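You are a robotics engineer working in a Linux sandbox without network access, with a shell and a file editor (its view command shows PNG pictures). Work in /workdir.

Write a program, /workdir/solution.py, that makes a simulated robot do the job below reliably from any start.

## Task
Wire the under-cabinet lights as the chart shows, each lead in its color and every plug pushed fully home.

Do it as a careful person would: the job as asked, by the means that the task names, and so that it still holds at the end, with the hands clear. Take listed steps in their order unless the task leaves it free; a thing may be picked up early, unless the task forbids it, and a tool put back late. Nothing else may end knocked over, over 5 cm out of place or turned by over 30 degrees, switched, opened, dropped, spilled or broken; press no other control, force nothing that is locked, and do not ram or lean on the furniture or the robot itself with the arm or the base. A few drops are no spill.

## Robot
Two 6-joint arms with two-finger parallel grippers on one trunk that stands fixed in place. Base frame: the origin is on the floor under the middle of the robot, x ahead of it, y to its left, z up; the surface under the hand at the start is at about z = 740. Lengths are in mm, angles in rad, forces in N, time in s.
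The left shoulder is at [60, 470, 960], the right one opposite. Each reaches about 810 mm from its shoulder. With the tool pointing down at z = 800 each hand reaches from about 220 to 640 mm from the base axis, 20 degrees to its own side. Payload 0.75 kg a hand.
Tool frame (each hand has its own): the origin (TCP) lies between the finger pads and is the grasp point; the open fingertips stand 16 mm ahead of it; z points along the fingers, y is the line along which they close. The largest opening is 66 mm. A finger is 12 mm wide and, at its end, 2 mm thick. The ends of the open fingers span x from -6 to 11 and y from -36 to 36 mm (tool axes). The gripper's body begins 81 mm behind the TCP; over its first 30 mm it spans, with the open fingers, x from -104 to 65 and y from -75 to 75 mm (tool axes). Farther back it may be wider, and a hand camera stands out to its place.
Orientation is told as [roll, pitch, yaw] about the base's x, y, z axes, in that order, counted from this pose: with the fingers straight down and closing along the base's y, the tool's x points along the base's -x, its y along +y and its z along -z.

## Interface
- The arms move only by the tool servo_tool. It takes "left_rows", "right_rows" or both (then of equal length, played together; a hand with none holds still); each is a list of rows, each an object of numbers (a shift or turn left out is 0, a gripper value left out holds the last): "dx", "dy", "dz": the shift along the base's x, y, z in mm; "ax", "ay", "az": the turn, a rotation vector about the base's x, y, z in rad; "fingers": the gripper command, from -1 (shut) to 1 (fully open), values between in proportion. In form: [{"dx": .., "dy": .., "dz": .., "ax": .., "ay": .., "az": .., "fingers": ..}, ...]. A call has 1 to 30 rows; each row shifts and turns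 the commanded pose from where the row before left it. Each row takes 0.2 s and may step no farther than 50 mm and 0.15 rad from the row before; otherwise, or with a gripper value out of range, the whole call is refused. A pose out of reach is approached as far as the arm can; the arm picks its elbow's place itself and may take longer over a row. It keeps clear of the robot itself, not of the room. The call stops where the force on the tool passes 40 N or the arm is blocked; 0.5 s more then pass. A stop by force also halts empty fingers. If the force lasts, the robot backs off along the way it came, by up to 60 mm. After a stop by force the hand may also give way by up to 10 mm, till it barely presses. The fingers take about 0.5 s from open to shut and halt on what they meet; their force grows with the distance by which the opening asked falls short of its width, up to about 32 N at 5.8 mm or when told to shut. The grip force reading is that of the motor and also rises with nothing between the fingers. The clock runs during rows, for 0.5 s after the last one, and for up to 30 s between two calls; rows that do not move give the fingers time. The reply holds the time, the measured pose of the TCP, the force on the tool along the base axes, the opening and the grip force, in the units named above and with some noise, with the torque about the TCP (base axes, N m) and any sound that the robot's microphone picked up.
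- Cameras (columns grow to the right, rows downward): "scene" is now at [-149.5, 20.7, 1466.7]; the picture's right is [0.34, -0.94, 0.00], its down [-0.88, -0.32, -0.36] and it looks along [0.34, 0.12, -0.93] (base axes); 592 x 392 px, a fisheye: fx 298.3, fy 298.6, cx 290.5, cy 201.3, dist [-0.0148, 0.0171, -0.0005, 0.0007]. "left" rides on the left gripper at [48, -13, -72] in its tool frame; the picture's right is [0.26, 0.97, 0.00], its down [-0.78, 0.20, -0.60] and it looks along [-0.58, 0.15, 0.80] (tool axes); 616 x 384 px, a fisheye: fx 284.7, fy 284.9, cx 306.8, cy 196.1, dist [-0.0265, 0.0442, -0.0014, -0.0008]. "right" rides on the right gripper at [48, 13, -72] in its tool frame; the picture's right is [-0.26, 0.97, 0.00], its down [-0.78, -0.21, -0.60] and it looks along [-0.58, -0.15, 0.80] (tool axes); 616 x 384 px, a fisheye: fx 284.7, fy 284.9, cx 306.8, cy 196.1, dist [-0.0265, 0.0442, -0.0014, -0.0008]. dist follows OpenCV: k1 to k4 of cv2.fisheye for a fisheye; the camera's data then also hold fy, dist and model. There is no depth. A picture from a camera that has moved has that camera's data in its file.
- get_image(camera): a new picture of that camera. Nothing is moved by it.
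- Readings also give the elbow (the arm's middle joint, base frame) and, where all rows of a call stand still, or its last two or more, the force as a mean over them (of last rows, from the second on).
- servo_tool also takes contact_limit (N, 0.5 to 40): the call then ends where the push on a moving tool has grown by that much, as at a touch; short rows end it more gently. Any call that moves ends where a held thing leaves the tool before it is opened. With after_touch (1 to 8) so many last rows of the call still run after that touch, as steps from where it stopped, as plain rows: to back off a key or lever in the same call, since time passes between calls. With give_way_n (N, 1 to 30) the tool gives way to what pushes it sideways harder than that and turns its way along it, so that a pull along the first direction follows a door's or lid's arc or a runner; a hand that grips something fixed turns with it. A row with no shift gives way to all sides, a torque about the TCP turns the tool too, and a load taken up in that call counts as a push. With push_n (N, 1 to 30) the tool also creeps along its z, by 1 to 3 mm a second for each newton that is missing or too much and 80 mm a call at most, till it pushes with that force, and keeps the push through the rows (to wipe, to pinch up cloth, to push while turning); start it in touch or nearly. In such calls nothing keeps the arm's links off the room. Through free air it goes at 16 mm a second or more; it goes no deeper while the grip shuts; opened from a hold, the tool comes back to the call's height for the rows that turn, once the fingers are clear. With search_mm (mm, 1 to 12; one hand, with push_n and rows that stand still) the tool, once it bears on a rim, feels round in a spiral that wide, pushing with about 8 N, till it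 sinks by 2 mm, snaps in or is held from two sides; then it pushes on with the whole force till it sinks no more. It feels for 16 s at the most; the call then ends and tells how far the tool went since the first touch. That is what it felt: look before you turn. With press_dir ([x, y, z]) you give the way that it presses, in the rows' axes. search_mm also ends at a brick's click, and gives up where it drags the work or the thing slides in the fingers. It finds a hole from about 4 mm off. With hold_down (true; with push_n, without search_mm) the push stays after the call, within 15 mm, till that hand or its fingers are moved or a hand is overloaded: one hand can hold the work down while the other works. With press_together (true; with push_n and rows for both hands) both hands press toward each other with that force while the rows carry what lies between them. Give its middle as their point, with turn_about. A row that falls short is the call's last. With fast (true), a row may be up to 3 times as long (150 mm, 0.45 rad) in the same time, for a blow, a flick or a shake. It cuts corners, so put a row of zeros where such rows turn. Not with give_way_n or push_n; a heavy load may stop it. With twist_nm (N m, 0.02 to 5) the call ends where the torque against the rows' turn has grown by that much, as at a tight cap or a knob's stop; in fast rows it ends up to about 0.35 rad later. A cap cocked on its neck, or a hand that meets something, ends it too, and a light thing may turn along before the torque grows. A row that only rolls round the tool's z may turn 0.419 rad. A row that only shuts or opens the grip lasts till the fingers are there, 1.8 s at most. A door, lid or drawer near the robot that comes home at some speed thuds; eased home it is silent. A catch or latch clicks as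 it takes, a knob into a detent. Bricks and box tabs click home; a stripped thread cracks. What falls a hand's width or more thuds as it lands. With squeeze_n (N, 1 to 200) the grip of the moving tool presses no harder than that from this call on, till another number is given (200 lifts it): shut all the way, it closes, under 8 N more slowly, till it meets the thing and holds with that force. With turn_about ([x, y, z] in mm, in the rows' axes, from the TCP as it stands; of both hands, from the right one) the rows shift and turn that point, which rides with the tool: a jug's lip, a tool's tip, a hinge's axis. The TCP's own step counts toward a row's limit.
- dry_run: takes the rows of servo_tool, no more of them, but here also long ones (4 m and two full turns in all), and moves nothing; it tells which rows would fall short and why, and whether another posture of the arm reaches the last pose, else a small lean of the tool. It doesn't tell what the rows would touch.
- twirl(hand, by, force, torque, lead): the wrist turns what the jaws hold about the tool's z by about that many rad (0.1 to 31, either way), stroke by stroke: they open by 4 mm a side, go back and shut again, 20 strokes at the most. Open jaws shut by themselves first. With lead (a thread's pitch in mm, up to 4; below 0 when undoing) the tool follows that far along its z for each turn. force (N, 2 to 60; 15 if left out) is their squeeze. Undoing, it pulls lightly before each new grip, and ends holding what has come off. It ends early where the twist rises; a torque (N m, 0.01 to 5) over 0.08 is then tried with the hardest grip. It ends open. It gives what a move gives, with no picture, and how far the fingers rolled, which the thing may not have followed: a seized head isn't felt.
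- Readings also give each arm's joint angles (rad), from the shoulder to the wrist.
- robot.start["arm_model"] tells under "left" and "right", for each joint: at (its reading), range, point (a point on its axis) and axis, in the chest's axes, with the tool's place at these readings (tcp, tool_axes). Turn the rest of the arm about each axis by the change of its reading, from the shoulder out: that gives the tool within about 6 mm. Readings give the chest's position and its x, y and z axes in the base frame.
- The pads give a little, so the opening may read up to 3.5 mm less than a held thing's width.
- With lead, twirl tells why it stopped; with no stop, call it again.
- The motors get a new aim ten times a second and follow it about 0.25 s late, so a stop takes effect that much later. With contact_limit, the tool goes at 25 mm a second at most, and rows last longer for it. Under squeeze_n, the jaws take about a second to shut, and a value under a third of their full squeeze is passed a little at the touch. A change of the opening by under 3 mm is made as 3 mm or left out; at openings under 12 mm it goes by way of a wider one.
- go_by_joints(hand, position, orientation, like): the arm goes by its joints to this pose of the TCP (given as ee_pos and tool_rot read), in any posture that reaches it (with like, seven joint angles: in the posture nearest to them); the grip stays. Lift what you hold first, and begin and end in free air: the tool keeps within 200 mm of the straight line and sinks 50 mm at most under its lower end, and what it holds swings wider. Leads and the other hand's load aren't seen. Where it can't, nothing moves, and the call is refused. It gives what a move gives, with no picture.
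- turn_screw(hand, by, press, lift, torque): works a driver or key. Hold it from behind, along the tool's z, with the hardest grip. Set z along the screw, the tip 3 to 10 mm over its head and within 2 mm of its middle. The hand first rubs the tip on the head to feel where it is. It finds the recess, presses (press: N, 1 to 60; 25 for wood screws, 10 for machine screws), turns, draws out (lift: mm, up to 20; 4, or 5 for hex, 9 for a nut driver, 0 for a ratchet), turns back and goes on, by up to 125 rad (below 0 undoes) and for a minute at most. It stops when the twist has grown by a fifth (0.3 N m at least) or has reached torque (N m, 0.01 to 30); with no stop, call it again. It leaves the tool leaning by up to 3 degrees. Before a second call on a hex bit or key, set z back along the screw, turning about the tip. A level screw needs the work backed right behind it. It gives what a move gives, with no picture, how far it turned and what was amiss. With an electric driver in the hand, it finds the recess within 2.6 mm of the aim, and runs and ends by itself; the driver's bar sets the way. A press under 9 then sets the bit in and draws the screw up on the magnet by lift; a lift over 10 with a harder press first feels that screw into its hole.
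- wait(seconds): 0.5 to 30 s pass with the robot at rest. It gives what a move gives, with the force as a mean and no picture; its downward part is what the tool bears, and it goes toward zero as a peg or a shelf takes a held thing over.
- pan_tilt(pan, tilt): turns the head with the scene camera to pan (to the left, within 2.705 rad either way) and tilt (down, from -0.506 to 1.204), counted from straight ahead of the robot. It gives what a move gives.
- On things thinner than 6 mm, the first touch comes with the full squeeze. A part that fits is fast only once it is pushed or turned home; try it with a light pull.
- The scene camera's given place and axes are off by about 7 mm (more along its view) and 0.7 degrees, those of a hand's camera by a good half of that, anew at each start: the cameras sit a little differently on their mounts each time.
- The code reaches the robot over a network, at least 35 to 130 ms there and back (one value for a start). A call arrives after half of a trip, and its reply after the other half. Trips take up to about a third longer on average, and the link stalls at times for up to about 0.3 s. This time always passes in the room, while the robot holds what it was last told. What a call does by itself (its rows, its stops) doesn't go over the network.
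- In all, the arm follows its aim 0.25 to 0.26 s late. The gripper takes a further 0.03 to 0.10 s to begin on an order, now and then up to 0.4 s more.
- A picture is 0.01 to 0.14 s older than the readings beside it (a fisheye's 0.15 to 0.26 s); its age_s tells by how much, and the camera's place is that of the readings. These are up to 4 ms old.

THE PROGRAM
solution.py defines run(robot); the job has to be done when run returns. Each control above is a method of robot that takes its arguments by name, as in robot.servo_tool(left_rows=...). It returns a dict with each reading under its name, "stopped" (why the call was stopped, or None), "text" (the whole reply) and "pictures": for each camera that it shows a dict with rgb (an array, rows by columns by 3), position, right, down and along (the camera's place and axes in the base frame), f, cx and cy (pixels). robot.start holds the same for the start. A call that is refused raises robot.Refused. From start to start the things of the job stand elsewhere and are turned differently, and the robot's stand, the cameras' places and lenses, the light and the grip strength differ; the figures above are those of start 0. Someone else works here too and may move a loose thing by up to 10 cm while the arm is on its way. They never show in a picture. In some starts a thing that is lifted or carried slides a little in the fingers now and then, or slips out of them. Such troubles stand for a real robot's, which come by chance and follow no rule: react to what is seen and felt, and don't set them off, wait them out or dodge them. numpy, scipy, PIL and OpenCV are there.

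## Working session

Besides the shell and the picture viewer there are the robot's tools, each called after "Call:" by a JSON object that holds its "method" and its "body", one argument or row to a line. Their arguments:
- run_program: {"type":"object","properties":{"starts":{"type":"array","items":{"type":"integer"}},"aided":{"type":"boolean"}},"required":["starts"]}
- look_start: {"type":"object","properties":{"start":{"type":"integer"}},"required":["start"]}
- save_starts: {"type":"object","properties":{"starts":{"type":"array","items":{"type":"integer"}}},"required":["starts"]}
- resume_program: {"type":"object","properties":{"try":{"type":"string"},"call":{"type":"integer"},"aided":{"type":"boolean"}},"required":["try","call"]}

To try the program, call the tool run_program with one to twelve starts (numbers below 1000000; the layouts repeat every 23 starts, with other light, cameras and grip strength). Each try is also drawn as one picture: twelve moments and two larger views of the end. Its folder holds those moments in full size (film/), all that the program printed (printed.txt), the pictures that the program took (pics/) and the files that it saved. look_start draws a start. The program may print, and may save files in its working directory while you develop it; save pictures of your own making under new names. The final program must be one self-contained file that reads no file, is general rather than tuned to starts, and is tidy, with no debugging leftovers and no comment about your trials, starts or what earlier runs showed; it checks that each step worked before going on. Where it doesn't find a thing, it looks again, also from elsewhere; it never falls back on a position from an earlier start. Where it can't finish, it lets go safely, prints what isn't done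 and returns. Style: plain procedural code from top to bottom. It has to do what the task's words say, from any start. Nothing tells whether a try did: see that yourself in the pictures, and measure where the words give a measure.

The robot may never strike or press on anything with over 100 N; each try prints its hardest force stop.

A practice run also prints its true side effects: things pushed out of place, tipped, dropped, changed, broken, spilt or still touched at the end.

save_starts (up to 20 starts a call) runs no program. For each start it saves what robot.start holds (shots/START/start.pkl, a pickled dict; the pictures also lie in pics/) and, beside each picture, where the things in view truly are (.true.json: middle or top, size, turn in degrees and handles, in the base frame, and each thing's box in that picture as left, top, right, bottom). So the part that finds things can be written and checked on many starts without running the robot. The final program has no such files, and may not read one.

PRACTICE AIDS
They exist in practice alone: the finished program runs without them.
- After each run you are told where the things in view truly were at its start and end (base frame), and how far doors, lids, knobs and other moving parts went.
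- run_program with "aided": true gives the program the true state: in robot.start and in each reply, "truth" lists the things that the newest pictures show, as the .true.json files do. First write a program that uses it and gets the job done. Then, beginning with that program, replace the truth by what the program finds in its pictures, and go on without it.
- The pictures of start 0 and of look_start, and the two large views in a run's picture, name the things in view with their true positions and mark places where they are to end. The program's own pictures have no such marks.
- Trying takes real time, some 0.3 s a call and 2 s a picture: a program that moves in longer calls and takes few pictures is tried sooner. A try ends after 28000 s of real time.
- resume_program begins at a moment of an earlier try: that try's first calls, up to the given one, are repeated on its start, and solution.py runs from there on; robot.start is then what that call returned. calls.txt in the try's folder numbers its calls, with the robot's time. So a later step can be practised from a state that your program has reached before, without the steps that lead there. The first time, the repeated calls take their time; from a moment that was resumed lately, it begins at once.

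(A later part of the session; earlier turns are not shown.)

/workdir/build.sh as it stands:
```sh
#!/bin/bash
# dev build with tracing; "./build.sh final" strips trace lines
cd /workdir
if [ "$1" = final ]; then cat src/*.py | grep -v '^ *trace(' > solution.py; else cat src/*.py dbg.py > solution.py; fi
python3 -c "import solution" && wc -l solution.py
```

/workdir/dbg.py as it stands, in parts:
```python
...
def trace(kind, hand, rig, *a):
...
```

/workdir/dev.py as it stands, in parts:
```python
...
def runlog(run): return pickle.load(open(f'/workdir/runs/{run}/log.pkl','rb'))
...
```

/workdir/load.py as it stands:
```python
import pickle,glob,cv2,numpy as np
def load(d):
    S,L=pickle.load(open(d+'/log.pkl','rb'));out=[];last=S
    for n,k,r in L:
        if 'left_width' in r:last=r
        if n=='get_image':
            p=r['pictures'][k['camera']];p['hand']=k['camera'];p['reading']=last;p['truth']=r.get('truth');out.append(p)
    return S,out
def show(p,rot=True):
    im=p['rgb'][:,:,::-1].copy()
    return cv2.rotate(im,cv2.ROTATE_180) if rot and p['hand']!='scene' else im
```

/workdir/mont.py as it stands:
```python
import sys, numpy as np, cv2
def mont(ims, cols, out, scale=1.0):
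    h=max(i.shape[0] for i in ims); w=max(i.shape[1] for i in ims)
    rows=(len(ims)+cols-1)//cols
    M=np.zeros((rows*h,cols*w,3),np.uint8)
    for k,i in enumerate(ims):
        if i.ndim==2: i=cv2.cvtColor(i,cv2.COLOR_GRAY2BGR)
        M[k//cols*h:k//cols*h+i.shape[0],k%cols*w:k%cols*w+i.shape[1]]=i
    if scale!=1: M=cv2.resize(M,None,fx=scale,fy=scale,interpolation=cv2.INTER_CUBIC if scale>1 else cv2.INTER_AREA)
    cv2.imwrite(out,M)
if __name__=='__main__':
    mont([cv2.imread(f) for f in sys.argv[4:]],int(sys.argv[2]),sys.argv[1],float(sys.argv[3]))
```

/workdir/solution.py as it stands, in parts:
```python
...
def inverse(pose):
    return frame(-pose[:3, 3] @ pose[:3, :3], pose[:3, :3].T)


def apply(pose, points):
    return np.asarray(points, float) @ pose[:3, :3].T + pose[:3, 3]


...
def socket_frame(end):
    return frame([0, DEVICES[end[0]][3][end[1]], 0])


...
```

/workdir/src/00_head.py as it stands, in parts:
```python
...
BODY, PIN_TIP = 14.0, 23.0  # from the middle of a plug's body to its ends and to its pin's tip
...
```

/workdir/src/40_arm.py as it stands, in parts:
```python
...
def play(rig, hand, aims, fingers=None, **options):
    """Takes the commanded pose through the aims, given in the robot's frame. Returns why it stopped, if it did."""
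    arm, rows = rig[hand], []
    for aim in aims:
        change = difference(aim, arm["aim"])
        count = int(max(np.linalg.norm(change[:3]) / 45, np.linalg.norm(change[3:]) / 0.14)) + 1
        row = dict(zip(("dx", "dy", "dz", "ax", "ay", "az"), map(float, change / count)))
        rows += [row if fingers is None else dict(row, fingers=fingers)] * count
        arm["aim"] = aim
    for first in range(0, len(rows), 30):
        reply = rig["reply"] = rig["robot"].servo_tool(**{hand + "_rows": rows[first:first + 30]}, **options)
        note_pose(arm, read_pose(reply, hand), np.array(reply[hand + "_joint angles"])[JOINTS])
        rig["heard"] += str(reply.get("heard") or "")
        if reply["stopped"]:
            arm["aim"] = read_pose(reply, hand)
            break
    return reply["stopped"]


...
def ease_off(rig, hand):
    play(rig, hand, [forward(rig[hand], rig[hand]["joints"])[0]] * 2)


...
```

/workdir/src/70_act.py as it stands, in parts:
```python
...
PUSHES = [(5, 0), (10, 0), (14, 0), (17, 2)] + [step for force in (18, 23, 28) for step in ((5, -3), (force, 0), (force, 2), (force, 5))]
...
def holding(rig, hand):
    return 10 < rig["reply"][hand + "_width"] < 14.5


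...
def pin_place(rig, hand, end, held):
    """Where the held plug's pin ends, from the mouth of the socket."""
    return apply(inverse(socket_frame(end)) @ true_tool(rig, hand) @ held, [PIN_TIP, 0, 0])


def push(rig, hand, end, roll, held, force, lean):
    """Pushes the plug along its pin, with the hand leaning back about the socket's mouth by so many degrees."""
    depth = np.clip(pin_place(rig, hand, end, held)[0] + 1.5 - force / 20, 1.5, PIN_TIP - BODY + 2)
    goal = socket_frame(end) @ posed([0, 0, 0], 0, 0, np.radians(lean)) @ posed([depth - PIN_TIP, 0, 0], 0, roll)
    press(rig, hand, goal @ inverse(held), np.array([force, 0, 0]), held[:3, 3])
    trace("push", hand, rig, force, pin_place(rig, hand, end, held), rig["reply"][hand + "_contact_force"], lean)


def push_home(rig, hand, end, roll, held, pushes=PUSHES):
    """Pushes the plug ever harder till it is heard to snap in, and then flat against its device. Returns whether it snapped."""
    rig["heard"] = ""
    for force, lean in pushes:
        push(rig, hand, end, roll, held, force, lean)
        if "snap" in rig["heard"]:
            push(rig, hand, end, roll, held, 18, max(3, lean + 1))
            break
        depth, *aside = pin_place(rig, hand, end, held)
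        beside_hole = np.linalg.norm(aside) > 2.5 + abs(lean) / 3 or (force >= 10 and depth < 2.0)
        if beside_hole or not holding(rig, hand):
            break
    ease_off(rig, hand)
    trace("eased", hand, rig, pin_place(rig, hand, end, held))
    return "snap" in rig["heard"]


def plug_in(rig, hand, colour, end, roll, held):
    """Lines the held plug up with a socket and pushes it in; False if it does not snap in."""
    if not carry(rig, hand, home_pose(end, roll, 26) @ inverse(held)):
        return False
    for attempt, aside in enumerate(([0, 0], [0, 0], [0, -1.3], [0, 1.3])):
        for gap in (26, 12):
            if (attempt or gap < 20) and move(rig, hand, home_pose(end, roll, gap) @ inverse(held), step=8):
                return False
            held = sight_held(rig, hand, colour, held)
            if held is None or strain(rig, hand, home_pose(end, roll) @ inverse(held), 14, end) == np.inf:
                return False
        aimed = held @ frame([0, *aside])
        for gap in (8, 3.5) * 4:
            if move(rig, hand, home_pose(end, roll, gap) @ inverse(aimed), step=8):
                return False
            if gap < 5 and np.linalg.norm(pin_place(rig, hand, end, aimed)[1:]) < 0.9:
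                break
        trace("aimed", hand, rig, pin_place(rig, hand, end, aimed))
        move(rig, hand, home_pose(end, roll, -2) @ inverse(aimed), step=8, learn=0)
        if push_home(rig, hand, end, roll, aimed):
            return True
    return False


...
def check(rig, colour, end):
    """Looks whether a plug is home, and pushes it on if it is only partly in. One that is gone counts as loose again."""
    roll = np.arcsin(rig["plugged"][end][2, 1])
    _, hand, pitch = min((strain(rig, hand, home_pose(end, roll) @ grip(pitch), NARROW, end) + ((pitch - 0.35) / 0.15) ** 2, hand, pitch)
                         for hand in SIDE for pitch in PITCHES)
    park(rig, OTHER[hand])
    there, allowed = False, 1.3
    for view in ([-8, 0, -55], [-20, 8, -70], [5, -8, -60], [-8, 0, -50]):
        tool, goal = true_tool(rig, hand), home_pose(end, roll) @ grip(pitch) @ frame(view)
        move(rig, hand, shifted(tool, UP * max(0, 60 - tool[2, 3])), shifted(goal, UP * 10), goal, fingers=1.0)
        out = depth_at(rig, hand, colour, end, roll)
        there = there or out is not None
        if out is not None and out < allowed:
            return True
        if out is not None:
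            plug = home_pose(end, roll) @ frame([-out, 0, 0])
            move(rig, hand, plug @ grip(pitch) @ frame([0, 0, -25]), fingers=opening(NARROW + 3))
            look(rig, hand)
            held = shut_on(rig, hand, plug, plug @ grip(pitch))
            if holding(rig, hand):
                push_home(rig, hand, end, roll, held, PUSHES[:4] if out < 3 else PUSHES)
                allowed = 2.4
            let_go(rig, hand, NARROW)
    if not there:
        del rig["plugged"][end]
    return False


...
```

Call:
{"method": "run_program", "body": {
  "starts": [4606,4608,4609,4611,4612,4613,4614,4620],
  "aided": true
}}

```text
start 4606: the program ran to its end; ended at 766 s after 727 calls; force stops 9, the hardest at 40 N; side effects: none; picture: runs/028_start4606/film.png
truly, at the start (base frame, mm): black lead middle [268.0, 278.0, 742.0]; black plug middle [371.0, 331.0, 747.0], turned -85.0 degrees; black plug middle [371.0, 241.0, 747.0], turned -85.0 degrees; black lead middle [347.0, 265.0, 743.0]; black plug middle [462.0, 245.0, 747.0], turned -121.0 degrees; black plug middle [403.0, 176.0, 747.0], turned -121.0 degrees; white lead middle [319.0, 48.0, 743.0]; white plug middle [431.0, 42.0, 747.0], turned -117.0 degrees; white plug middle [387.0, -37.0, 747.0], turned -117.0 degrees; white lead middle [340.0, -62.0, 743.0]; white plug middle [451.0, -37.0, 747.0], turned -99.0 degrees; white plug middle [428.0, -124.0, 747.0], turned -99.0 degrees; white lead middle [390.0, -239.0, 743.0]; white plug middle [491.0, -184.0, 747.0], turned -84.0 degrees; white plug middle [495.0, -274.0, 747.0], turned -84.0 degrees
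truly, at the end (base frame, mm): black lead middle [424.0, 344.0, 756.0]; black plug middle [526.0, 385.0, 772.0], turned -90.0 degrees; black plug middle [526.0, 295.0, 772.0], turned -90.0 degrees; black lead middle [433.0, 165.0, 758.0]; black plug middle [526.0, 255.0, 772.0], turned -90.0 degrees; black plug middle [526.0, 76.0, 772.0], turned -90.0 degrees; white lead middle [428.0, 99.0, 755.0]; white plug middle [526.0, 165.0, 772.0], turned -90.0 degrees; white plug middle [526.0, 32.0, 772.0], turned -91.0 degrees; white lead middle [428.0, -65.0, 755.0]; white plug middle [526.0, -2.0, 772.0], turned -90.0 degrees; white plug middle [526.0, -130.0, 772.0], turned -90.0 degrees; white lead middle [434.0, -136.0, 758.0]; white plug middle [526.0, -36.0, 772.0], turned -89.0 degrees; white plug middle [525.0, -235.0, 771.0], turned -90.0 degrees; wiring chart middle [772.0, 33.0, 873.0], turned -86.0 degrees

start 4608: the program ran to its end; ended at 662 s after 646 calls; force stops 5, the hardest at 40 N; side effects: none; picture: runs/028_start4608/film.png
truly, at the start (base frame, mm): black lead middle [282.0, 293.0, 743.0]; black plug middle [386.0, 344.0, 747.0], turned -87.0 degrees; black plug middle [384.0, 254.0, 747.0], turned -87.0 degrees; black lead middle [363.0, 191.0, 743.0]; black plug middle [468.0, 243.0, 747.0], turned -85.0 degrees; black plug middle [462.0, 152.0, 747.0], turned -85.0 degrees; white lead middle [320.0, -65.0, 744.0]; white plug middle [427.0, -26.0, 747.0], turned -93.0 degrees; white plug middle [415.0, -116.0, 747.0], turned -92.0 degrees; white lead middle [344.0, -35.0, 743.0]; white plug middle [444.0, 22.0, 747.0], turned -84.0 degrees; white plug middle [445.0, -69.0, 747.0], turned -82.0 degrees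; white lead middle [342.0, -271.0, 743.0]; white plug middle [435.0, -204.0, 747.0], turned -77.0 degrees; white plug middle [450.0, -292.0, 747.0], turned -77.0 degrees
truly, at the end (base frame, mm): black lead middle [424.0, 288.0, 756.0]; black plug middle [526.0, 335.0, 772.0], turned -90.0 degrees; black plug middle [526.0, 245.0, 772.0], turned -90.0 degrees; black lead middle [433.0, 115.0, 756.0]; black plug middle [526.0, 205.0, 772.0], turned -90.0 degrees; black plug middle [525.0, 27.0, 772.0], turned -93.0 degrees; white lead middle [428.0, -117.0, 756.0]; white plug middle [526.0, -52.0, 772.0], turned -90.0 degrees; white plug middle [526.0, -180.0, 772.0], turned -90.0 degrees; white lead middle [428.0, 47.0, 756.0]; white plug middle [526.0, 115.0, 772.0], turned -90.0 degrees; white plug middle [526.0, -18.0, 772.0], turned -90.0 degrees; white lead middle [435.0, -186.0, 759.0]; white plug middle [526.0, -86.0, 772.0], turned -90.0 degrees; white plug middle [526.0, -285.0, 772.0], turned -90.0 degrees; wiring chart middle [794.0, 32.0, 873.0], turned -92.0 degrees

start 4609: the program ran to its end; ended at 803 s after 723 calls; force stops 6, the hardest at 40 N; side effects: none; picture: runs/028_start4609/film.png
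truly, at the start (base frame, mm): black lead middle [274.0, 238.0, 742.0]; black plug middle [348.0, 326.0, 747.0], turned -62.0 degrees; black plug middle [383.0, 243.0, 747.0], turned -62.0 degrees; black lead middle [337.0, 93.0, 743.0]; black plug middle [425.0, 170.0, 747.0], turned -70.0 degrees; black plug middle [442.0, 81.0, 747.0], turned -70.0 degrees; white lead middle [313.0, -138.0, 744.0]; white plug middle [403.0, -70.0, 747.0], turned -78.0 degrees; white plug middle [420.0, -159.0, 747.0], turned -75.0 degrees; white lead middle [373.0, -181.0, 743.0]; white plug middle [471.0, -120.0, 747.0], turned -81.0 degrees; white plug middle [476.0, -211.0, 747.0], turned -81.0 degrees; white lead middle [290.0, -348.0, 743.0]; white plug middle [369.0, -265.0, 747.0], turned -66.0 degrees; white plug middle [400.0, -349.0, 747.0], turned -66.0 degrees; wiring chart middle [734.0, -40.0, 873.0], turned -92.0 degrees
truly, at the end (base frame, mm): black lead middle [424.0, 237.0, 755.0]; black plug middle [526.0, 285.0, 772.0], turned -90.0 degrees; black plug middle [526.0, 195.0, 772.0], turned -90.0 degrees; black lead middle [433.0, 65.0, 756.0]; black plug middle [526.0, 155.0, 772.0], turned -90.0 degrees; black plug middle [525.0, -23.0, 772.0], turned -93.0 degrees; white lead middle [428.0, -3.0, 756.0]; white plug middle [525.0, 64.0, 772.0], turned -86.0 degrees; white plug middle [526.0, -68.0, 772.0], turned -90.0 degrees; white lead middle [428.0, -168.0, 756.0]; white plug middle [526.0, -102.0, 772.0], turned -90.0 degrees; white plug middle [526.0, -230.0, 772.0], turned -90.0 degrees; white lead middle [434.0, -236.0, 758.0]; white plug middle [525.0, -136.0, 771.0], turned -90.0 degrees; white plug middle [526.0, -335.0, 772.0], turned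 -90.0 degrees; wiring chart middle [734.0, -40.0, 873.0], turned -92.0 degrees

start 4611: the program ran to its end; ended at 741 s after 702 calls; force stops 10, the hardest at 40 N; side effects: none; picture: runs/028_start4611/film.png
truly, at the start (base frame, mm): black lead middle [330.0, 435.0, 743.0]; black plug middle [445.0, 449.0, 747.0], turned -106.0 degrees; black plug middle [413.0, 364.0, 747.0], turned -106.0 degrees; black lead middle [292.0, 290.0, 743.0]; black plug middle [408.0, 307.0, 747.0], turned -103.0 degrees; black plug middle [374.0, 222.0, 747.0], turned -103.0 degrees; white lead middle [372.0, 173.0, 743.0]; white plug middle [489.0, 167.0, 747.0], turned -122.0 degrees; white plug middle [438.0, 93.0, 747.0], turned -122.0 degrees; white lead middle [358.0, 33.0, 743.0]; white plug middle [472.0, 49.0, 747.0], turned -103.0 degrees; white plug middle [440.0, -36.0, 747.0], turned -105.0 degrees; white lead middle [279.0, -33.0, 743.0]; white plug middle [386.0, 6.0, 747.0], turned -93.0 degrees; white plug middle [377.0, -84.0, 747.0], turned -94.0 degrees
truly, at the end (base frame, mm): black lead middle [424.0, 389.0, 755.0]; black plug middle [526.0, 435.0, 772.0], turned -90.0 degrees; black plug middle [526.0, 345.0, 772.0], turned -90.0 degrees; black lead middle [433.0, 214.0, 758.0]; black plug middle [526.0, 305.0, 772.0], turned -90.0 degrees; black plug middle [526.0, 126.0, 772.0], turned -90.0 degrees; white lead middle [429.0, 139.0, 755.0]; white plug middle [526.0, 215.0, 772.0], turned -90.0 degrees; white plug middle [526.0, 82.0, 772.0], turned -90.0 degrees; white lead middle [428.0, -17.0, 756.0]; white plug middle [526.0, 48.0, 772.0], turned -90.0 degrees; white plug middle [526.0, -80.0, 772.0],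 turned -90.0 degrees; white lead middle [434.0, -88.0, 759.0]; white plug middle [525.0, 13.0, 772.0], turned -87.0 degrees; white plug middle [526.0, -185.0, 772.0], turned -89.0 degrees; wiring chart middle [762.0, 66.0, 873.0], turned -96.0 degrees

start 4612: the program ran to its end; ended at 751 s after 706 calls; force stops 4, the hardest at 40 N; side effects: none; picture: runs/028_start4612/film.png
truly, at the start (base frame, mm): black lead middle [289.0, 319.0, 743.0]; black plug middle [359.0, 411.0, 747.0], turned -60.0 degrees; black plug middle [398.0, 329.0, 747.0], turned -60.0 degrees; black lead middle [240.0, 115.0, 743.0]; black plug middle [338.0, 180.0, 747.0], turned -78.0 degrees; black plug middle [342.0, 89.0, 747.0], turned -78.0 degrees; white lead middle [324.0, -40.0, 745.0]; white plug middle [408.0, 36.0, 747.0], turned -71.0 degrees; white plug middle [431.0, -51.0, 747.0], turned -70.0 degrees; white lead middle [305.0, -67.0, 744.0]; white plug middle [409.0, -16.0, 747.0], turned -83.0 degrees; white plug middle [405.0, -106.0, 747.0], turned -87.0 degrees; white lead middle [328.0, -133.0, 743.0]; white plug middle [441.0, -165.0, 747.0], turned -125.0 degrees; white plug middle [377.0, -229.0, 747.0], turned -129.0 degrees; wiring chart middle [710.0, 88.0, 873.0], turned -91.0 degrees
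truly, at the end (base frame, mm): black lead middle [374.0, 339.0, 756.0]; black plug middle [476.0, 385.0, 772.0], turned -90.0 degrees; black plug middle [476.0, 295.0, 772.0], turned -90.0 degrees; black lead middle [383.0, 168.0, 757.0]; black plug middle [476.0, 255.0, 772.0], turned -90.0 degrees; black plug middle [476.0, 76.0, 772.0], turned -90.0 degrees; white lead middle [379.0, 98.0, 756.0]; white plug middle [476.0, 165.0, 772.0], turned -90.0 degrees; white plug middle [476.0, 32.0, 772.0], turned -90.0 degrees; white lead middle [378.0, -65.0, 755.0]; white plug middle [476.0, -2.0, 772.0], turned -90.0 degrees; white plug middle [476.0, -130.0, 772.0], turned -90.0 degrees; white lead middle [385.0, -136.0, 758.0]; white plug middle [476.0, -36.0, 772.0], turned -90.0 degrees; white plug middle [476.0, -235.0, 772.0], turned -90.0 degrees; wiring chart middle [710.0, 88.0, 873.0], turned -91.0 degrees

start 4613: the program ran to its end; ended at 849 s after 792 calls; force stops 10, the hardest at 40 N; side effects: none; picture: runs/028_start4613/film.png
truly, at the start (base frame, mm): black lead middle [300.0, 298.0, 743.0]; black plug middle [402.0, 353.0, 747.0], turned -84.0 degrees; black plug middle [404.0, 262.0, 747.0], turned -84.0 degrees; black lead middle [354.0, 119.0, 743.0]; black plug middle [447.0, 191.0, 747.0], turned -74.0 degrees; black plug middle [458.0, 100.0, 747.0], turned -74.0 degrees; white lead middle [316.0, 36.0, 745.0]; white plug middle [431.0, 48.0, 747.0], turned -107.0 degrees; white plug middle [395.0, -36.0, 747.0], turned -104.0 degrees; white lead middle [295.0, -39.0, 743.0]; white plug middle [396.0, 10.0, 747.0], turned -89.0 degrees; white plug middle [397.0, -83.0, 747.0], turned -90.0 degrees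; white lead middle [354.0, -135.0, 743.0]; white plug middle [464.0, -100.0, 747.0], turned -95.0 degrees; white plug middle [450.0, -189.0, 747.0], turned -95.0 degrees
truly, at the end (base frame, mm): black lead middle [424.0, 339.0, 756.0]; black plug middle [526.0, 385.0, 772.0], turned -90.0 degrees; black plug middle [526.0, 295.0, 772.0], turned -90.0 degrees; black lead middle [434.0, 164.0, 755.0]; black plug middle [526.0, 255.0, 772.0], turned -90.0 degrees; black plug middle [525.0, 76.0, 771.0], turned -90.0 degrees; white lead middle [428.0, 100.0, 755.0]; white plug middle [526.0, 165.0, 772.0], turned -90.0 degrees; white plug middle [525.0, 32.0, 771.0], turned -90.0 degrees; white lead middle [428.0, -66.0, 755.0]; white plug middle [525.0, -2.0, 772.0], turned -92.0 degrees; white plug middle [526.0, -130.0, 772.0], turned -90.0 degrees; white lead middle [435.0, -136.0, 758.0]; white plug middle [525.0, -36.0, 772.0], turned -90.0 degrees; white plug middle [526.0, -235.0, 772.0], turned -90.0 degrees; wiring chart middle [734.0, 147.0, 873.0], turned -87.0 degrees

start 4614: the program ran to its end; ended at 771 s after 748 calls; force stops 9, the hardest at 40 N; side effects: none; picture: runs/028_start4614/film.png
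truly, at the start (base frame, mm): black lead middle [329.0, 308.0, 743.0]; black plug middle [421.0, 378.0, 747.0], turned -75.0 degrees; black plug middle [437.0, 289.0, 747.0], turned -75.0 degrees; black lead middle [319.0, 155.0, 743.0]; black plug middle [419.0, 216.0, 747.0], turned -80.0 degrees; black plug middle [421.0, 125.0, 747.0], turned -80.0 degrees; white lead middle [314.0, 43.0, 743.0]; white plug middle [427.0, 44.0, 747.0], turned -113.0 degrees; white plug middle [388.0, -38.0, 747.0], turned -113.0 degrees; white lead middle [353.0, -136.0, 743.0]; white plug middle [449.0, -72.0, 747.0], turned -79.0 degrees; white plug middle [457.0, -162.0, 747.0], turned -78.0 degrees; white lead middle [348.0, -179.0, 744.0]; white plug middle [444.0, -117.0, 747.0], turned -80.0 degrees; white plug middle [454.0, -207.0, 747.0], turned -80.0 degrees
truly, at the end (base frame, mm): black lead middle [424.0, 288.0, 756.0]; black plug middle [526.0, 335.0, 772.0], turned -90.0 degrees; black plug middle [526.0, 245.0, 772.0], turned -90.0 degrees; black lead middle [433.0, 115.0, 758.0]; black plug middle [526.0, 205.0, 772.0], turned -90.0 degrees; black plug middle [525.0, 26.0, 772.0], turned -92.0 degrees; white lead middle [428.0, 49.0, 756.0]; white plug middle [526.0, 115.0, 772.0], turned -90.0 degrees; white plug middle [526.0, -18.0, 772.0], turned -90.0 degrees; white lead middle [428.0, -118.0, 756.0]; white plug middle [526.0, -52.0, 772.0], turned -90.0 degrees; white plug middle [526.0, -180.0, 772.0], turned -90.0 degrees; white lead middle [435.0, -186.0, 759.0]; white plug middle [526.0, -86.0, 772.0], turned -90.0 degrees; white plug middle [526.0, -285.0, 772.0], turned -90.0 degrees; wiring chart middle [757.0, 50.0, 873.0], turned -84.0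 degrees

start 4620: the program ran to its end; ended at 879 s after 790 calls; force stops 6, the hardest at 40 N; side effects: none; picture: runs/028_start4620/film.png
truly, at the start (base frame, mm): black lead middle [336.0, 343.0, 743.0]; black plug middle [442.0, 389.0, 747.0], turned -89.0 degrees; black plug middle [437.0, 299.0, 747.0], turned -89.0 degrees; black lead middle [287.0, 158.0, 743.0]; black plug middle [382.0, 225.0, 747.0], turned -76.0 degrees; black plug middle [390.0, 135.0, 747.0], turned -76.0 degrees; white lead middle [257.0, 30.0, 743.0]; white plug middle [362.0, 68.0, 747.0], turned -93.0 degrees; white plug middle [354.0, -21.0, 747.0], turned -93.0 degrees; white lead middle [259.0, -35.0, 744.0]; white plug middle [355.0, 28.0, 747.0], turned -79.0 degrees; white plug middle [363.0, -62.0, 747.0], turned -79.0 degrees; white lead middle [294.0, -198.0, 743.0]; white plug middle [406.0, -223.0, 747.0], turned -126.0 degrees; white plug middle [349.0, -293.0, 747.0], turned -126.0 degrees
truly, at the end (base frame, mm): black lead middle [374.0, 288.0, 756.0]; black plug middle [476.0, 335.0, 772.0], turned -90.0 degrees; black plug middle [476.0, 245.0, 772.0], turned -90.0 degrees; black lead middle [391.0, 130.0, 761.0]; black plug middle [476.0, 205.0, 772.0], turned -90.0 degrees; black plug middle [476.0, 26.0, 773.0], turned -6.0 degrees; white lead middle [378.0, 48.0, 756.0]; white plug middle [476.0, 115.0, 772.0], turned -90.0 degrees; white plug middle [476.0, -18.0, 772.0], turned -90.0 degrees; white lead middle [378.0, -117.0, 756.0]; white plug middle [476.0, -52.0, 772.0], turned -90.0 degrees; white plug middle [476.0, -180.0, 772.0], turned -90.0 degrees; white lead middle [384.0, -186.0, 758.0]; white plug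 middle [475.0, -86.0, 771.0], turned -90.0 degrees; white plug middle [476.0, -285.0, 772.0], turned -90.0 degrees; wiring chart middle [742.0, -29.0, 873.0], turned -93.0 degrees
```

```bash
cd /workdir; cat > t33.py <<'E'
from dev import *
import sys,collections
rows=[]
for run in sorted(glob.glob('runs/%s_*'%sys.argv[1])):
    S,LOG=runlog(run[5:]);info=collections.defaultdict(dict);tag=None
    for e in LOG:
        if e[0]=='call' and 'truth' in e[4] and e[2]=='get_image': truth=e[4]['truth']
        if e[0]=='look': base=e[3]['base']
        if e[0]=='variant': info[e[3]].setdefault('v',e[4])
        if e[0]=='tag': tag=e[4]
        if e[0]=='socket':
            end=e[3];p=apply(inverse(base),socket_frame(end)[:3,3]+[-24,0,0])
            things=truth['things'] if isinstance(truth,dict) else truth
            t=min((t for t in things if 'plug' in t['name']),key=lambda t:abs(t['centre'][1]-p[1])+abs(t['centre'][2]-772)*3)
            info[end][tag]='%d/%d/%d/%d v%.2f'%(t['centre'][0]%50,t['centre'][2]%10,t['yaw'],t['tilt'],e[4][0][0]);info[end][tag+'x']=t['centre'][0]%50
    for end,i in info.items():
        rows.append(i)
        if any(i.get(k+'x',26)!=26 for k in ('fresh','late','again')): print(run[-4:],end[0][:2]+end[1],'V',i.get('v'),*[i.get(k,'-') for k in ('fresh','late','again')],sep=' | ')
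for v in range(4):
    r=[i for i in rows if i.get('v')==v];print(v,len(r),sum(i.get('freshx')!=26 for i in r),sum(i.get('latex')!=26 for i in r))
E
python3 t33.py 028
```

```text
4606 | li3 | V | 0 | 25/1/-90/93 v-1.06 | 25/2/-91/92 v-0.87 | 25/1/-90/92 v-0.86
4608 | spIN | V | 1 | 25/2/-93/89 v0.25 | 25/2/-93/90 v0.20 | -
4609 | spIN | V | 0 | 25/2/-93/91 v-0.01 | 25/2/-93/91 v-0.11 | -
4609 | li1 | V | 1 | 25/2/-87/91 v-0.31 | 25/2/-88/91 v-0.45 | 25/2/-86/91 v-0.31
4609 | sp3 | V | 2 | 26/2/-90/92 v-0.56 | 26/2/-90/92 v-0.37 | 25/1/-90/92 v-0.64
4611 | sp3 | V | 0 | 26/2/-90/91 v-0.26 | 26/2/-89/91 v-0.41 | 25/2/-86/91 v-0.42
4612 | li3 | V | 0 | 26/1/-90/92 v-0.84 | 25/2/-90/92 v-0.75 | 26/2/-90/91 v-0.70
4612 | diIN | V | 2 | 20/2/-90/90 v-1.70 | 20/2/-90/90 v-1.64 | 26/2/-90/92 v-0.43
4613 | sp2 | V | 1 | 25/2/-92/90 v-0.13 | 25/2/-91/91 v-0.45 | 25/2/-92/92 v-0.50
4613 | sp3 | V | 0 | 26/2/-90/91 v-0.32 | 26/2/-90/91 v-0.33 | 25/2/-90/92 v-0.49
4613 | sp1 | V | 2 | 25/2/-93/89 v-0.18 | 25/2/-92/91 v-0.63 | 25/1/-90/92 v-0.66
4613 | spIN | V | 0 | 25/1/-90/92 v-0.23 | 25/1/-90/92 v-0.10 | -
4614 | spIN | V | 0 | 25/2/-92/91 v-0.03 | 25/2/-92/91 v-0.14 | -
4620 | sp3 | V | 0 | 25/1/-90/92 v-0.47 | 25/1/-90/92 v-0.53 | 25/1/-90/92 v-0.53
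0 20 5 6
1 21 3 3
2 20 2 2
3 19 0 0
```

```bash
cd /workdir && awk '/variant.*dimmer.*IN/{f=1} f&&n++<14' runs/028_start4612/printed.txt | cut -c1-200; grep "socket.*dimmer., .IN" runs/028_start4612/printed.txt | cut -c1-220; cat > t34.py <<'E'
from dev import *
import sys,collections
st=collections.Counter();tot=collections.Counter()
for run in sorted(glob.glob('runs/%s_*'%sys.argv[1])):
    S,LOG=runlog(run[5:]);v=None;prev=None
    for e in LOG:
        if e[0]=='call': stopped=e[4].get('stopped');heard=e[4].get('heard')
        if e[0]=='variant': v=e[4]
        if e[0]=='eased': v=None
        if e[0]=='push':
            k=(v,e[3],e[6],e[7]);tot[k]+=1;st[k]+=bool(stopped)
            if v==3 and e[3]==25: print(run[-4:],e[1],e[2][0],prev[4],e[4],e[5],e[8],'STOP' if stopped else '',heard or '')
            prev=e
print({k:(st[k],tot[k]) for k in tot})
E
python3 t34.py 028
```

```text
  variant 562 l ('dimmer', 'IN') 2
  STOP 563 stopped in row 2 (left hand): the force on the tool passed its limit at 40 N (the readings are from after the stop); the commanded pose is now the measured one
  push 563 l 18 [9.4 0.5 0.2] [1.5, -2.3, 5.9] 1 2.5 [1.4 0.7 1.1]
  push 564 l 18 [10.2 -0.7 -0.5] [-19.5, -4.2, 3.7] 1 -2.5 [-1.9 -0.1  0.7]
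  push 565 l 18 [10.2 -0.1 -0.4] [-37.3, 10.4, 8.2] 1 0 [-0.5  0.   1.1]
  eased 566 l [ 5.3 -0.1 -0. ]
    move 568 l [-36.  263.7  55.4] MISS [20.  -0.6 13.4] [-0.8 -2.8  0.3] [ 0.5  0.3  2.1 -0.4  0.5  0.8]
  tag 569 l ('dimmer', 'IN') fresh
    look 571 l [-26.6 263.8  66.2] 177 0.90 jump [ 0.1  0.1 -0. ] [-0.  -0.  -0.1] 
  socket 571 l ('dimmer', 'IN') (array([-1.7,  0.7, -0.3]), 33, np.float64(0.63)) (array([-5.2,  0.7, -0.1]), 41, np.float64(0.77))
  done 571 l ('dimmer', 'IN') True
    look 574 l [-220.7   13.5  159.1] 90 0.71 jump [ 0.4  0.5 -0.5] [0.1 0.  0.1] 
    look 577 l [-224.9  129.7  164. ] 115 0.69 jump [-0.4 -0.1  0.4] [-0.  0. -0.] 
    look 580 l [-225.9  250.8  165. ] 133 0.74 jump [ 0.1  0.1 -0.3] [ 0.1 -0.1 -0.1] 
  socket 571 l ('dimmer', 'IN') (array([-1.7,  0.7, -0.3]), 33, np.float64(0.63)) (array([-5.2,  0.7, -0.1]), 41, np.float64(0.77))
  socket 682 l ('dimmer', 'IN') (array([-1.6,  0.6, -0.3]), 33, np.float64(0.63)) (array([-5.5,  0.6, -0.2]), 37, np.float64(0.71))
  socket 699 l ('dimmer', 'IN') (array([-0.4, -0.2, -0.2]), 28, np.float64(0.77)) (array([-4.5,  0.2, -0.1]), 25, np.float64(0.47))
4606 232 l [ 9.27 -0.37 -0.37] [11.76 -0.91  0.1 ] [-12.0, -16.8, -0.8] [-0.24 -7.7   2.35]  
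4606 470 l [10.28 -0.66  0.07] [14.29 -1.06 -0.75] [-9.2, -14.5, -2.0] [-0.35  0.42  2.32]  
4608 234 r [ 9.24 -0.06  0.32] [13.42 -0.25  0.65] [-17.1, 7.0, 1.5] [-0.1   7.6   1.76]  
4608 462 r [10.17 -0.23  0.03] [12.51 -0.07 -0.26] [-13.8, 9.6, -1.2] [-0.16 -0.15  1.93]  
4609 62 l [ 9.88 -0.32  0.28] [12.38 -1.04 -0.37] [-31.3, 3.6, -0.5] [0.26 0.27 1.62]  
4609 292 r [10.18 -0.41  0.42] [12.46 -0.33  0.21] [-19.9, 1.9, 2.3] [-0.01 -0.27  1.83]  
4609 552 l [ 9.41 -0.28  0.15] [10.79 -0.91 -0.32] [-25.2, -0.7, -0.2] [-0.07  0.52  1.31]  
4611 57 r [9.53 0.17 0.2 ] [13.15  0.56  0.49] [-18.6, 3.4, -3.4] [-0.34 -0.18  2.02]  
4611 281 l [10.37  0.08  0.37] [13.27  0.21  0.24] [-20.7, -3.2, -2.4] [0.11 0.09 1.63]  
4611 500 l [12.49  0.35 -0.4 ] [16.    0.64 -0.82] [-19.1, 0.8, -0.8] [0.1  0.07 1.82]  
4612 122 r [9.21 0.48 0.04] [ 8.8   1.63 -0.18] [-14.8, 14.2, -1.3] [0.11 7.43 1.79]  
4612 397 l [ 9.42 -0.06 -0.06] [10.02 -0.08 -0.07] [-13.9, -15.4, 3.5] [-0.28  0.75  1.94]  
4612 621 l [10.86  0.61 -0.02] [13.57  0.83  0.79] [-32.0, -1.8, 1.3] [0.38 8.   1.83]  
4613 219 r [9.22 0.05 0.33] [ 9.65  0.43 -0.12] [-17.4, 4.4, -2.1] [-0.3  -0.46  1.37]  
4613 449 l [10.74 -0.25 -0.49] [13.38  0.14 -0.9 ] [-21.0, -2.1, 2.7] [0.13 0.23 1.65]  
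4614 214 l [11.3  -0.14  0.79] [16.48 -0.15  1.77] [-26.3, 4.0, -0.9] [-0.09  0.22  2.1 ]  
4614 471 r [10.11  0.74  0.36] [14.2   0.79  0.39] [-16.5, 3.4, -6.0] [-0.15 -0.27  1.88]  
4620 173 l [10.58 -0.17  0.41] [14.59 -0.31  0.55] [-19.1, -4.2, 0.3] [-0.34  0.36  2.  ]  
4620 495 r [9.69 0.29 0.07] [13.82  0.52  1.2 ] [-22.8, -3.2, -3.3] [-0.26 -0.04  1.91]  
{(None, 5, 0, 0): (0, 120), (None, 10, 0, 0): (3, 114), (None, 14, 0, 0): (5, 105), (None, 18, 3, 0): (0, 80), (1, 22, 0, 0): (21, 21), (None, 17, 2, 0): (1, 69), (2, 18, 1, 2.5): (16, 20), (2, 18, 1, -2.5): (8, 20), (2, 18, 1, 0): (5, 20), (3, 5, 0, 0): (0, 19), (3, 25, 2, 0): (0, 19), (None, 5, -3, 0): (0, 5), (None, 18, 0, 0): (0, 3), (None, 18, 2, 0): (0, 1), (None, 18, 5, 0): (0, 1), (None, 23, 0, 0): (0, 1), (None, 23, 2, 0): (0, 1), (None, 23, 5, 0): (0, 1), (None, 28, 0, 0): (0, 1), (None, 28, 2, 0): (0, 1), (None, 28, 5, 0): (0, 1)}
```

```bash
cd /workdir && cat > t35.py <<'E'
from dev import *
import sys,collections,re
S,LOG=runlog('028_start4612')
for e in LOG:
    if e[0]=='call' and e[1] in (565,566): print(e[1],e[3],re.sub(r'\s+',' ',e[4]['text'])[:520],[k for k in e[4] if not k.startswith(('left','right'))],'\n')
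c=collections.Counter();big=[]
for run in sorted(glob.glob('runs/02[678]_*')):
    S,LOG=runlog(run[5:])
    for e in LOG:
        if e[0]=='call' and e[2]=='servo_tool': c[re.sub(r'[-\d.]+','#',e[4]['text'].split('\n')[0])[:230]]+=1;last=e
        if e[0]=='push': p=e;pc=last
        if e[0]=='eased': big.append((round(e[3][0]-p[4][0],1),run[5:],e[1],round(np.linalg.norm(p[5])),bool(pc[4]['stopped'])))
for k,v in c.most_common(12): print(v,k)
print(sorted(big)[:14]); print(sorted([b for b in big if not b[4]],key=lambda b:-b[3])[:16])
E
python3 t35.py
```

```text
565 {'left_rows': [{'dx': -0.9309417106296678, 'dy': -0.3740903196332397, 'dz': -11.321219507338924, 'ax': 0.01205132016496923, 'ay': 0.023043225028790557, 'az': 0.044082314084069166}, {'dx': 0.0, 'dy': 0.0, 'dz': 0.0, 'ax': 0.0, 'ay': 0.0, 'az': 0.0}]} clock: 603.7 left_ee_pos: [470.6, 291.2, 785.4] left_tool_rot: [-0.005, -0.375, 0.01] left_contact_force: [-37.3, 10.4, 8.2] left_torque: [-0.32, 0.08, -0.03] left_width: 12.9 left_finger_force: 33.2 left_joint angles: [0.487, 0.468, 0.0, 1.974, -0.45, 0.401, 0.885] left_elbow: [227.1, 381.9, 1201.1] right_ee_pos: [271.4, -455.7, 942.9] right_tool_rot: [-0.153, 0.023, 0.089] right_contact_force: [-0.3, 0.7, 0.1] right_torque: [0.04, 0.06, -0.05] right_width: 65.8 right_finger_force: 0.0 right_joint angles: [0.208,  ['stopped', 'text', 'clock', 'chest position', 'chest axes', 'head pan, tilt', 'stops so far', 'truth'] 

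566 {'left_rows': [{'dx': -19.695851023434727, 'dy': 0.6880852108840259, 'dz': -11.449776077922706, 'ax': 0.01476352246808359, 'ay': 0.04605929167790463, 'az': -0.007208833910044}, {'dx': 0.0, 'dy': 0.0, 'dz': 0.0, 'ax': 0.0, 'ay': 0.0, 'az': 0.0}]} clock: 605.2 left_ee_pos: [465.7, 291.5, 785.8] left_tool_rot: [-0.011, -0.372, 0.005] left_contact_force: [22.5, -4.8, 1.3] left_torque: [0.0, -0.33, -0.03] left_width: 12.9 left_finger_force: 33.2 left_joint angles: [0.489, 0.457, 0.0, 1.991, -0.438, 0.393, 0.873] left_elbow: [224.0, 382.9, 1203.0] right_ee_pos: [271.5, -455.7, 942.9] right_tool_rot: [-0.153, 0.023, 0.089] right_contact_force: [-1.3, -0.7, 0.0] right_torque: [0.03, 0.03, 0.0] right_width: 65.8 right_finger_force: 0.0 right_joint angles: [0.208, - ['stopped', 'text', 'clock', 'chest position', 'chest axes', 'head pan, tilt', 'stops so far', 'truth'] 

16076 clock: #
[(np.float64(-4.9), '028_start4612', 566, 40, False), (np.float64(-1.3), '026_start2310', 184, 23, False), (np.float64(-0.9), '026_start2317', 117, 17, False), (np.float64(-0.8), '027_start4600', 267, 21, False), (np.float64(-0.8), '027_start4609', 66, 11, False), (np.float64(-0.7), '026_start2304', 628, 20, False), (np.float64(-0.7), '026_start2315', 56, 12, False), (np.float64(-0.7), '026_start2318', 495, 14, False), (np.float64(-0.7), '026_start2319', 187, 15, False), (np.float64(-0.7), '027_start4608', 119, 12, False), (np.float64(-0.7), '027_start4608', 177, 15, False), (np.float64(-0.7), '027_start4612', 578, 23, False), (np.float64(-0.7), '027_start4612', 632, 25, False), (np.float64(-0.7), '027_start4613', 78, 19, False)]
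[(np.float64(-4.9), '028_start4612', 566, 40, False), (np.float64(-0.1), '026_start2318', 108, 39, False), (np.float64(-0.2), '028_start4614', 648, 38, False), (np.float64(-0.4), '028_start4608', 177, 36, False), (np.float64(-0.3), '026_start2305', 59, 35, False), (np.float64(-0.3), '026_start2319', 268, 35, False), (np.float64(-0.1), '027_start4613', 64, 35, False), (np.float64(0.0), '028_start4606', 400, 35, False), (np.float64(-0.2), '028_start4609', 451, 35, False), (np.float64(-0.2), '026_start2313', 330, 34, False), (np.float64(-0.0), '027_start4609', 161, 34, False), (np.float64(-0.2), '026_start2319', 539, 33, False), (np.float64(-0.4), '026_start2313', 349, 32, False), (np.float64(-0.3), '026_start2315', 285, 32, False), (np.float64(-0.5), '028_start4609', 63, 32, False), (np.float64(-0.3), '028_start4612', 622, 32, False)]
```

```bash
cd /workdir && cat ed.py && python3 - <<'E'
p='src/70_act.py';s=open(p).read()
a=s.index('def push_home(');b=s.index('def plug_in(')
s=s[:a]+'''def snap_in(rig, hand, end, roll, held):
    """Pushes the plug ever harder till it is heard to snap in; False if it is not."""
    rig["heard"] = ""
    for force, lean in PUSHES:
        push(rig, hand, end, roll, held, force, lean)
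        depth, *aside = pin_place(rig, hand, end, held)
        beside_hole = np.linalg.norm(aside) > 2.5 + abs(lean) / 3 or (force >= 10 and depth < 2.0)
        if "snap" in rig["heard"] or beside_hole or not holding(rig, hand):
            break
    return "snap" in rig["heard"]


def push_home(rig, hand, end, roll, held, snapped=False):
    """Snaps the plug in and presses it flat against its device, till the fingers slide on it. Returns whether it snapped."""
    snapped = snapped or snap_in(rig, hand, end, roll, held)
    for force, lean in ((25, 2), (30, 3)) if snapped else ():
        push(rig, hand, end, roll, held, 5, 0)
        push(rig, hand, end, roll, held, force, lean)
        if pin_place(rig, hand, end, held)[0] > PIN_TIP - BODY + 2:
            break
    ease_off(rig, hand)
    trace("eased", hand, rig, pin_place(rig, hand, end, held))
    return snapped


'''+s[b:]
old='push_home(rig, hand, end, roll, held, PUSHES[:4] if out < 3 else PUSHES)'
assert old in s
s=s.replace(old,'push_home(rig, hand, end, roll, held, snapped=out < 3)')
assert 'there, allowed = False, 1.3' in s
s=s.replace('there, allowed = False, 1.3','there, allowed = False, 0.8')
open(p,'w').write(s)
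E
./build.sh
```

```text
def sub(f,a,b):
    s=open(f).read();assert s.count(a)==1,(f,a,s.count(a));open(f,'w').write(s.replace(a,b))
def between(f,a,b,new):
    s=open(f).read();i=s.index(a);j=s.index(b,i) if b else len(s);open(f,'w').write(s[:i]+new+s[j:])
1433 solution.py
```

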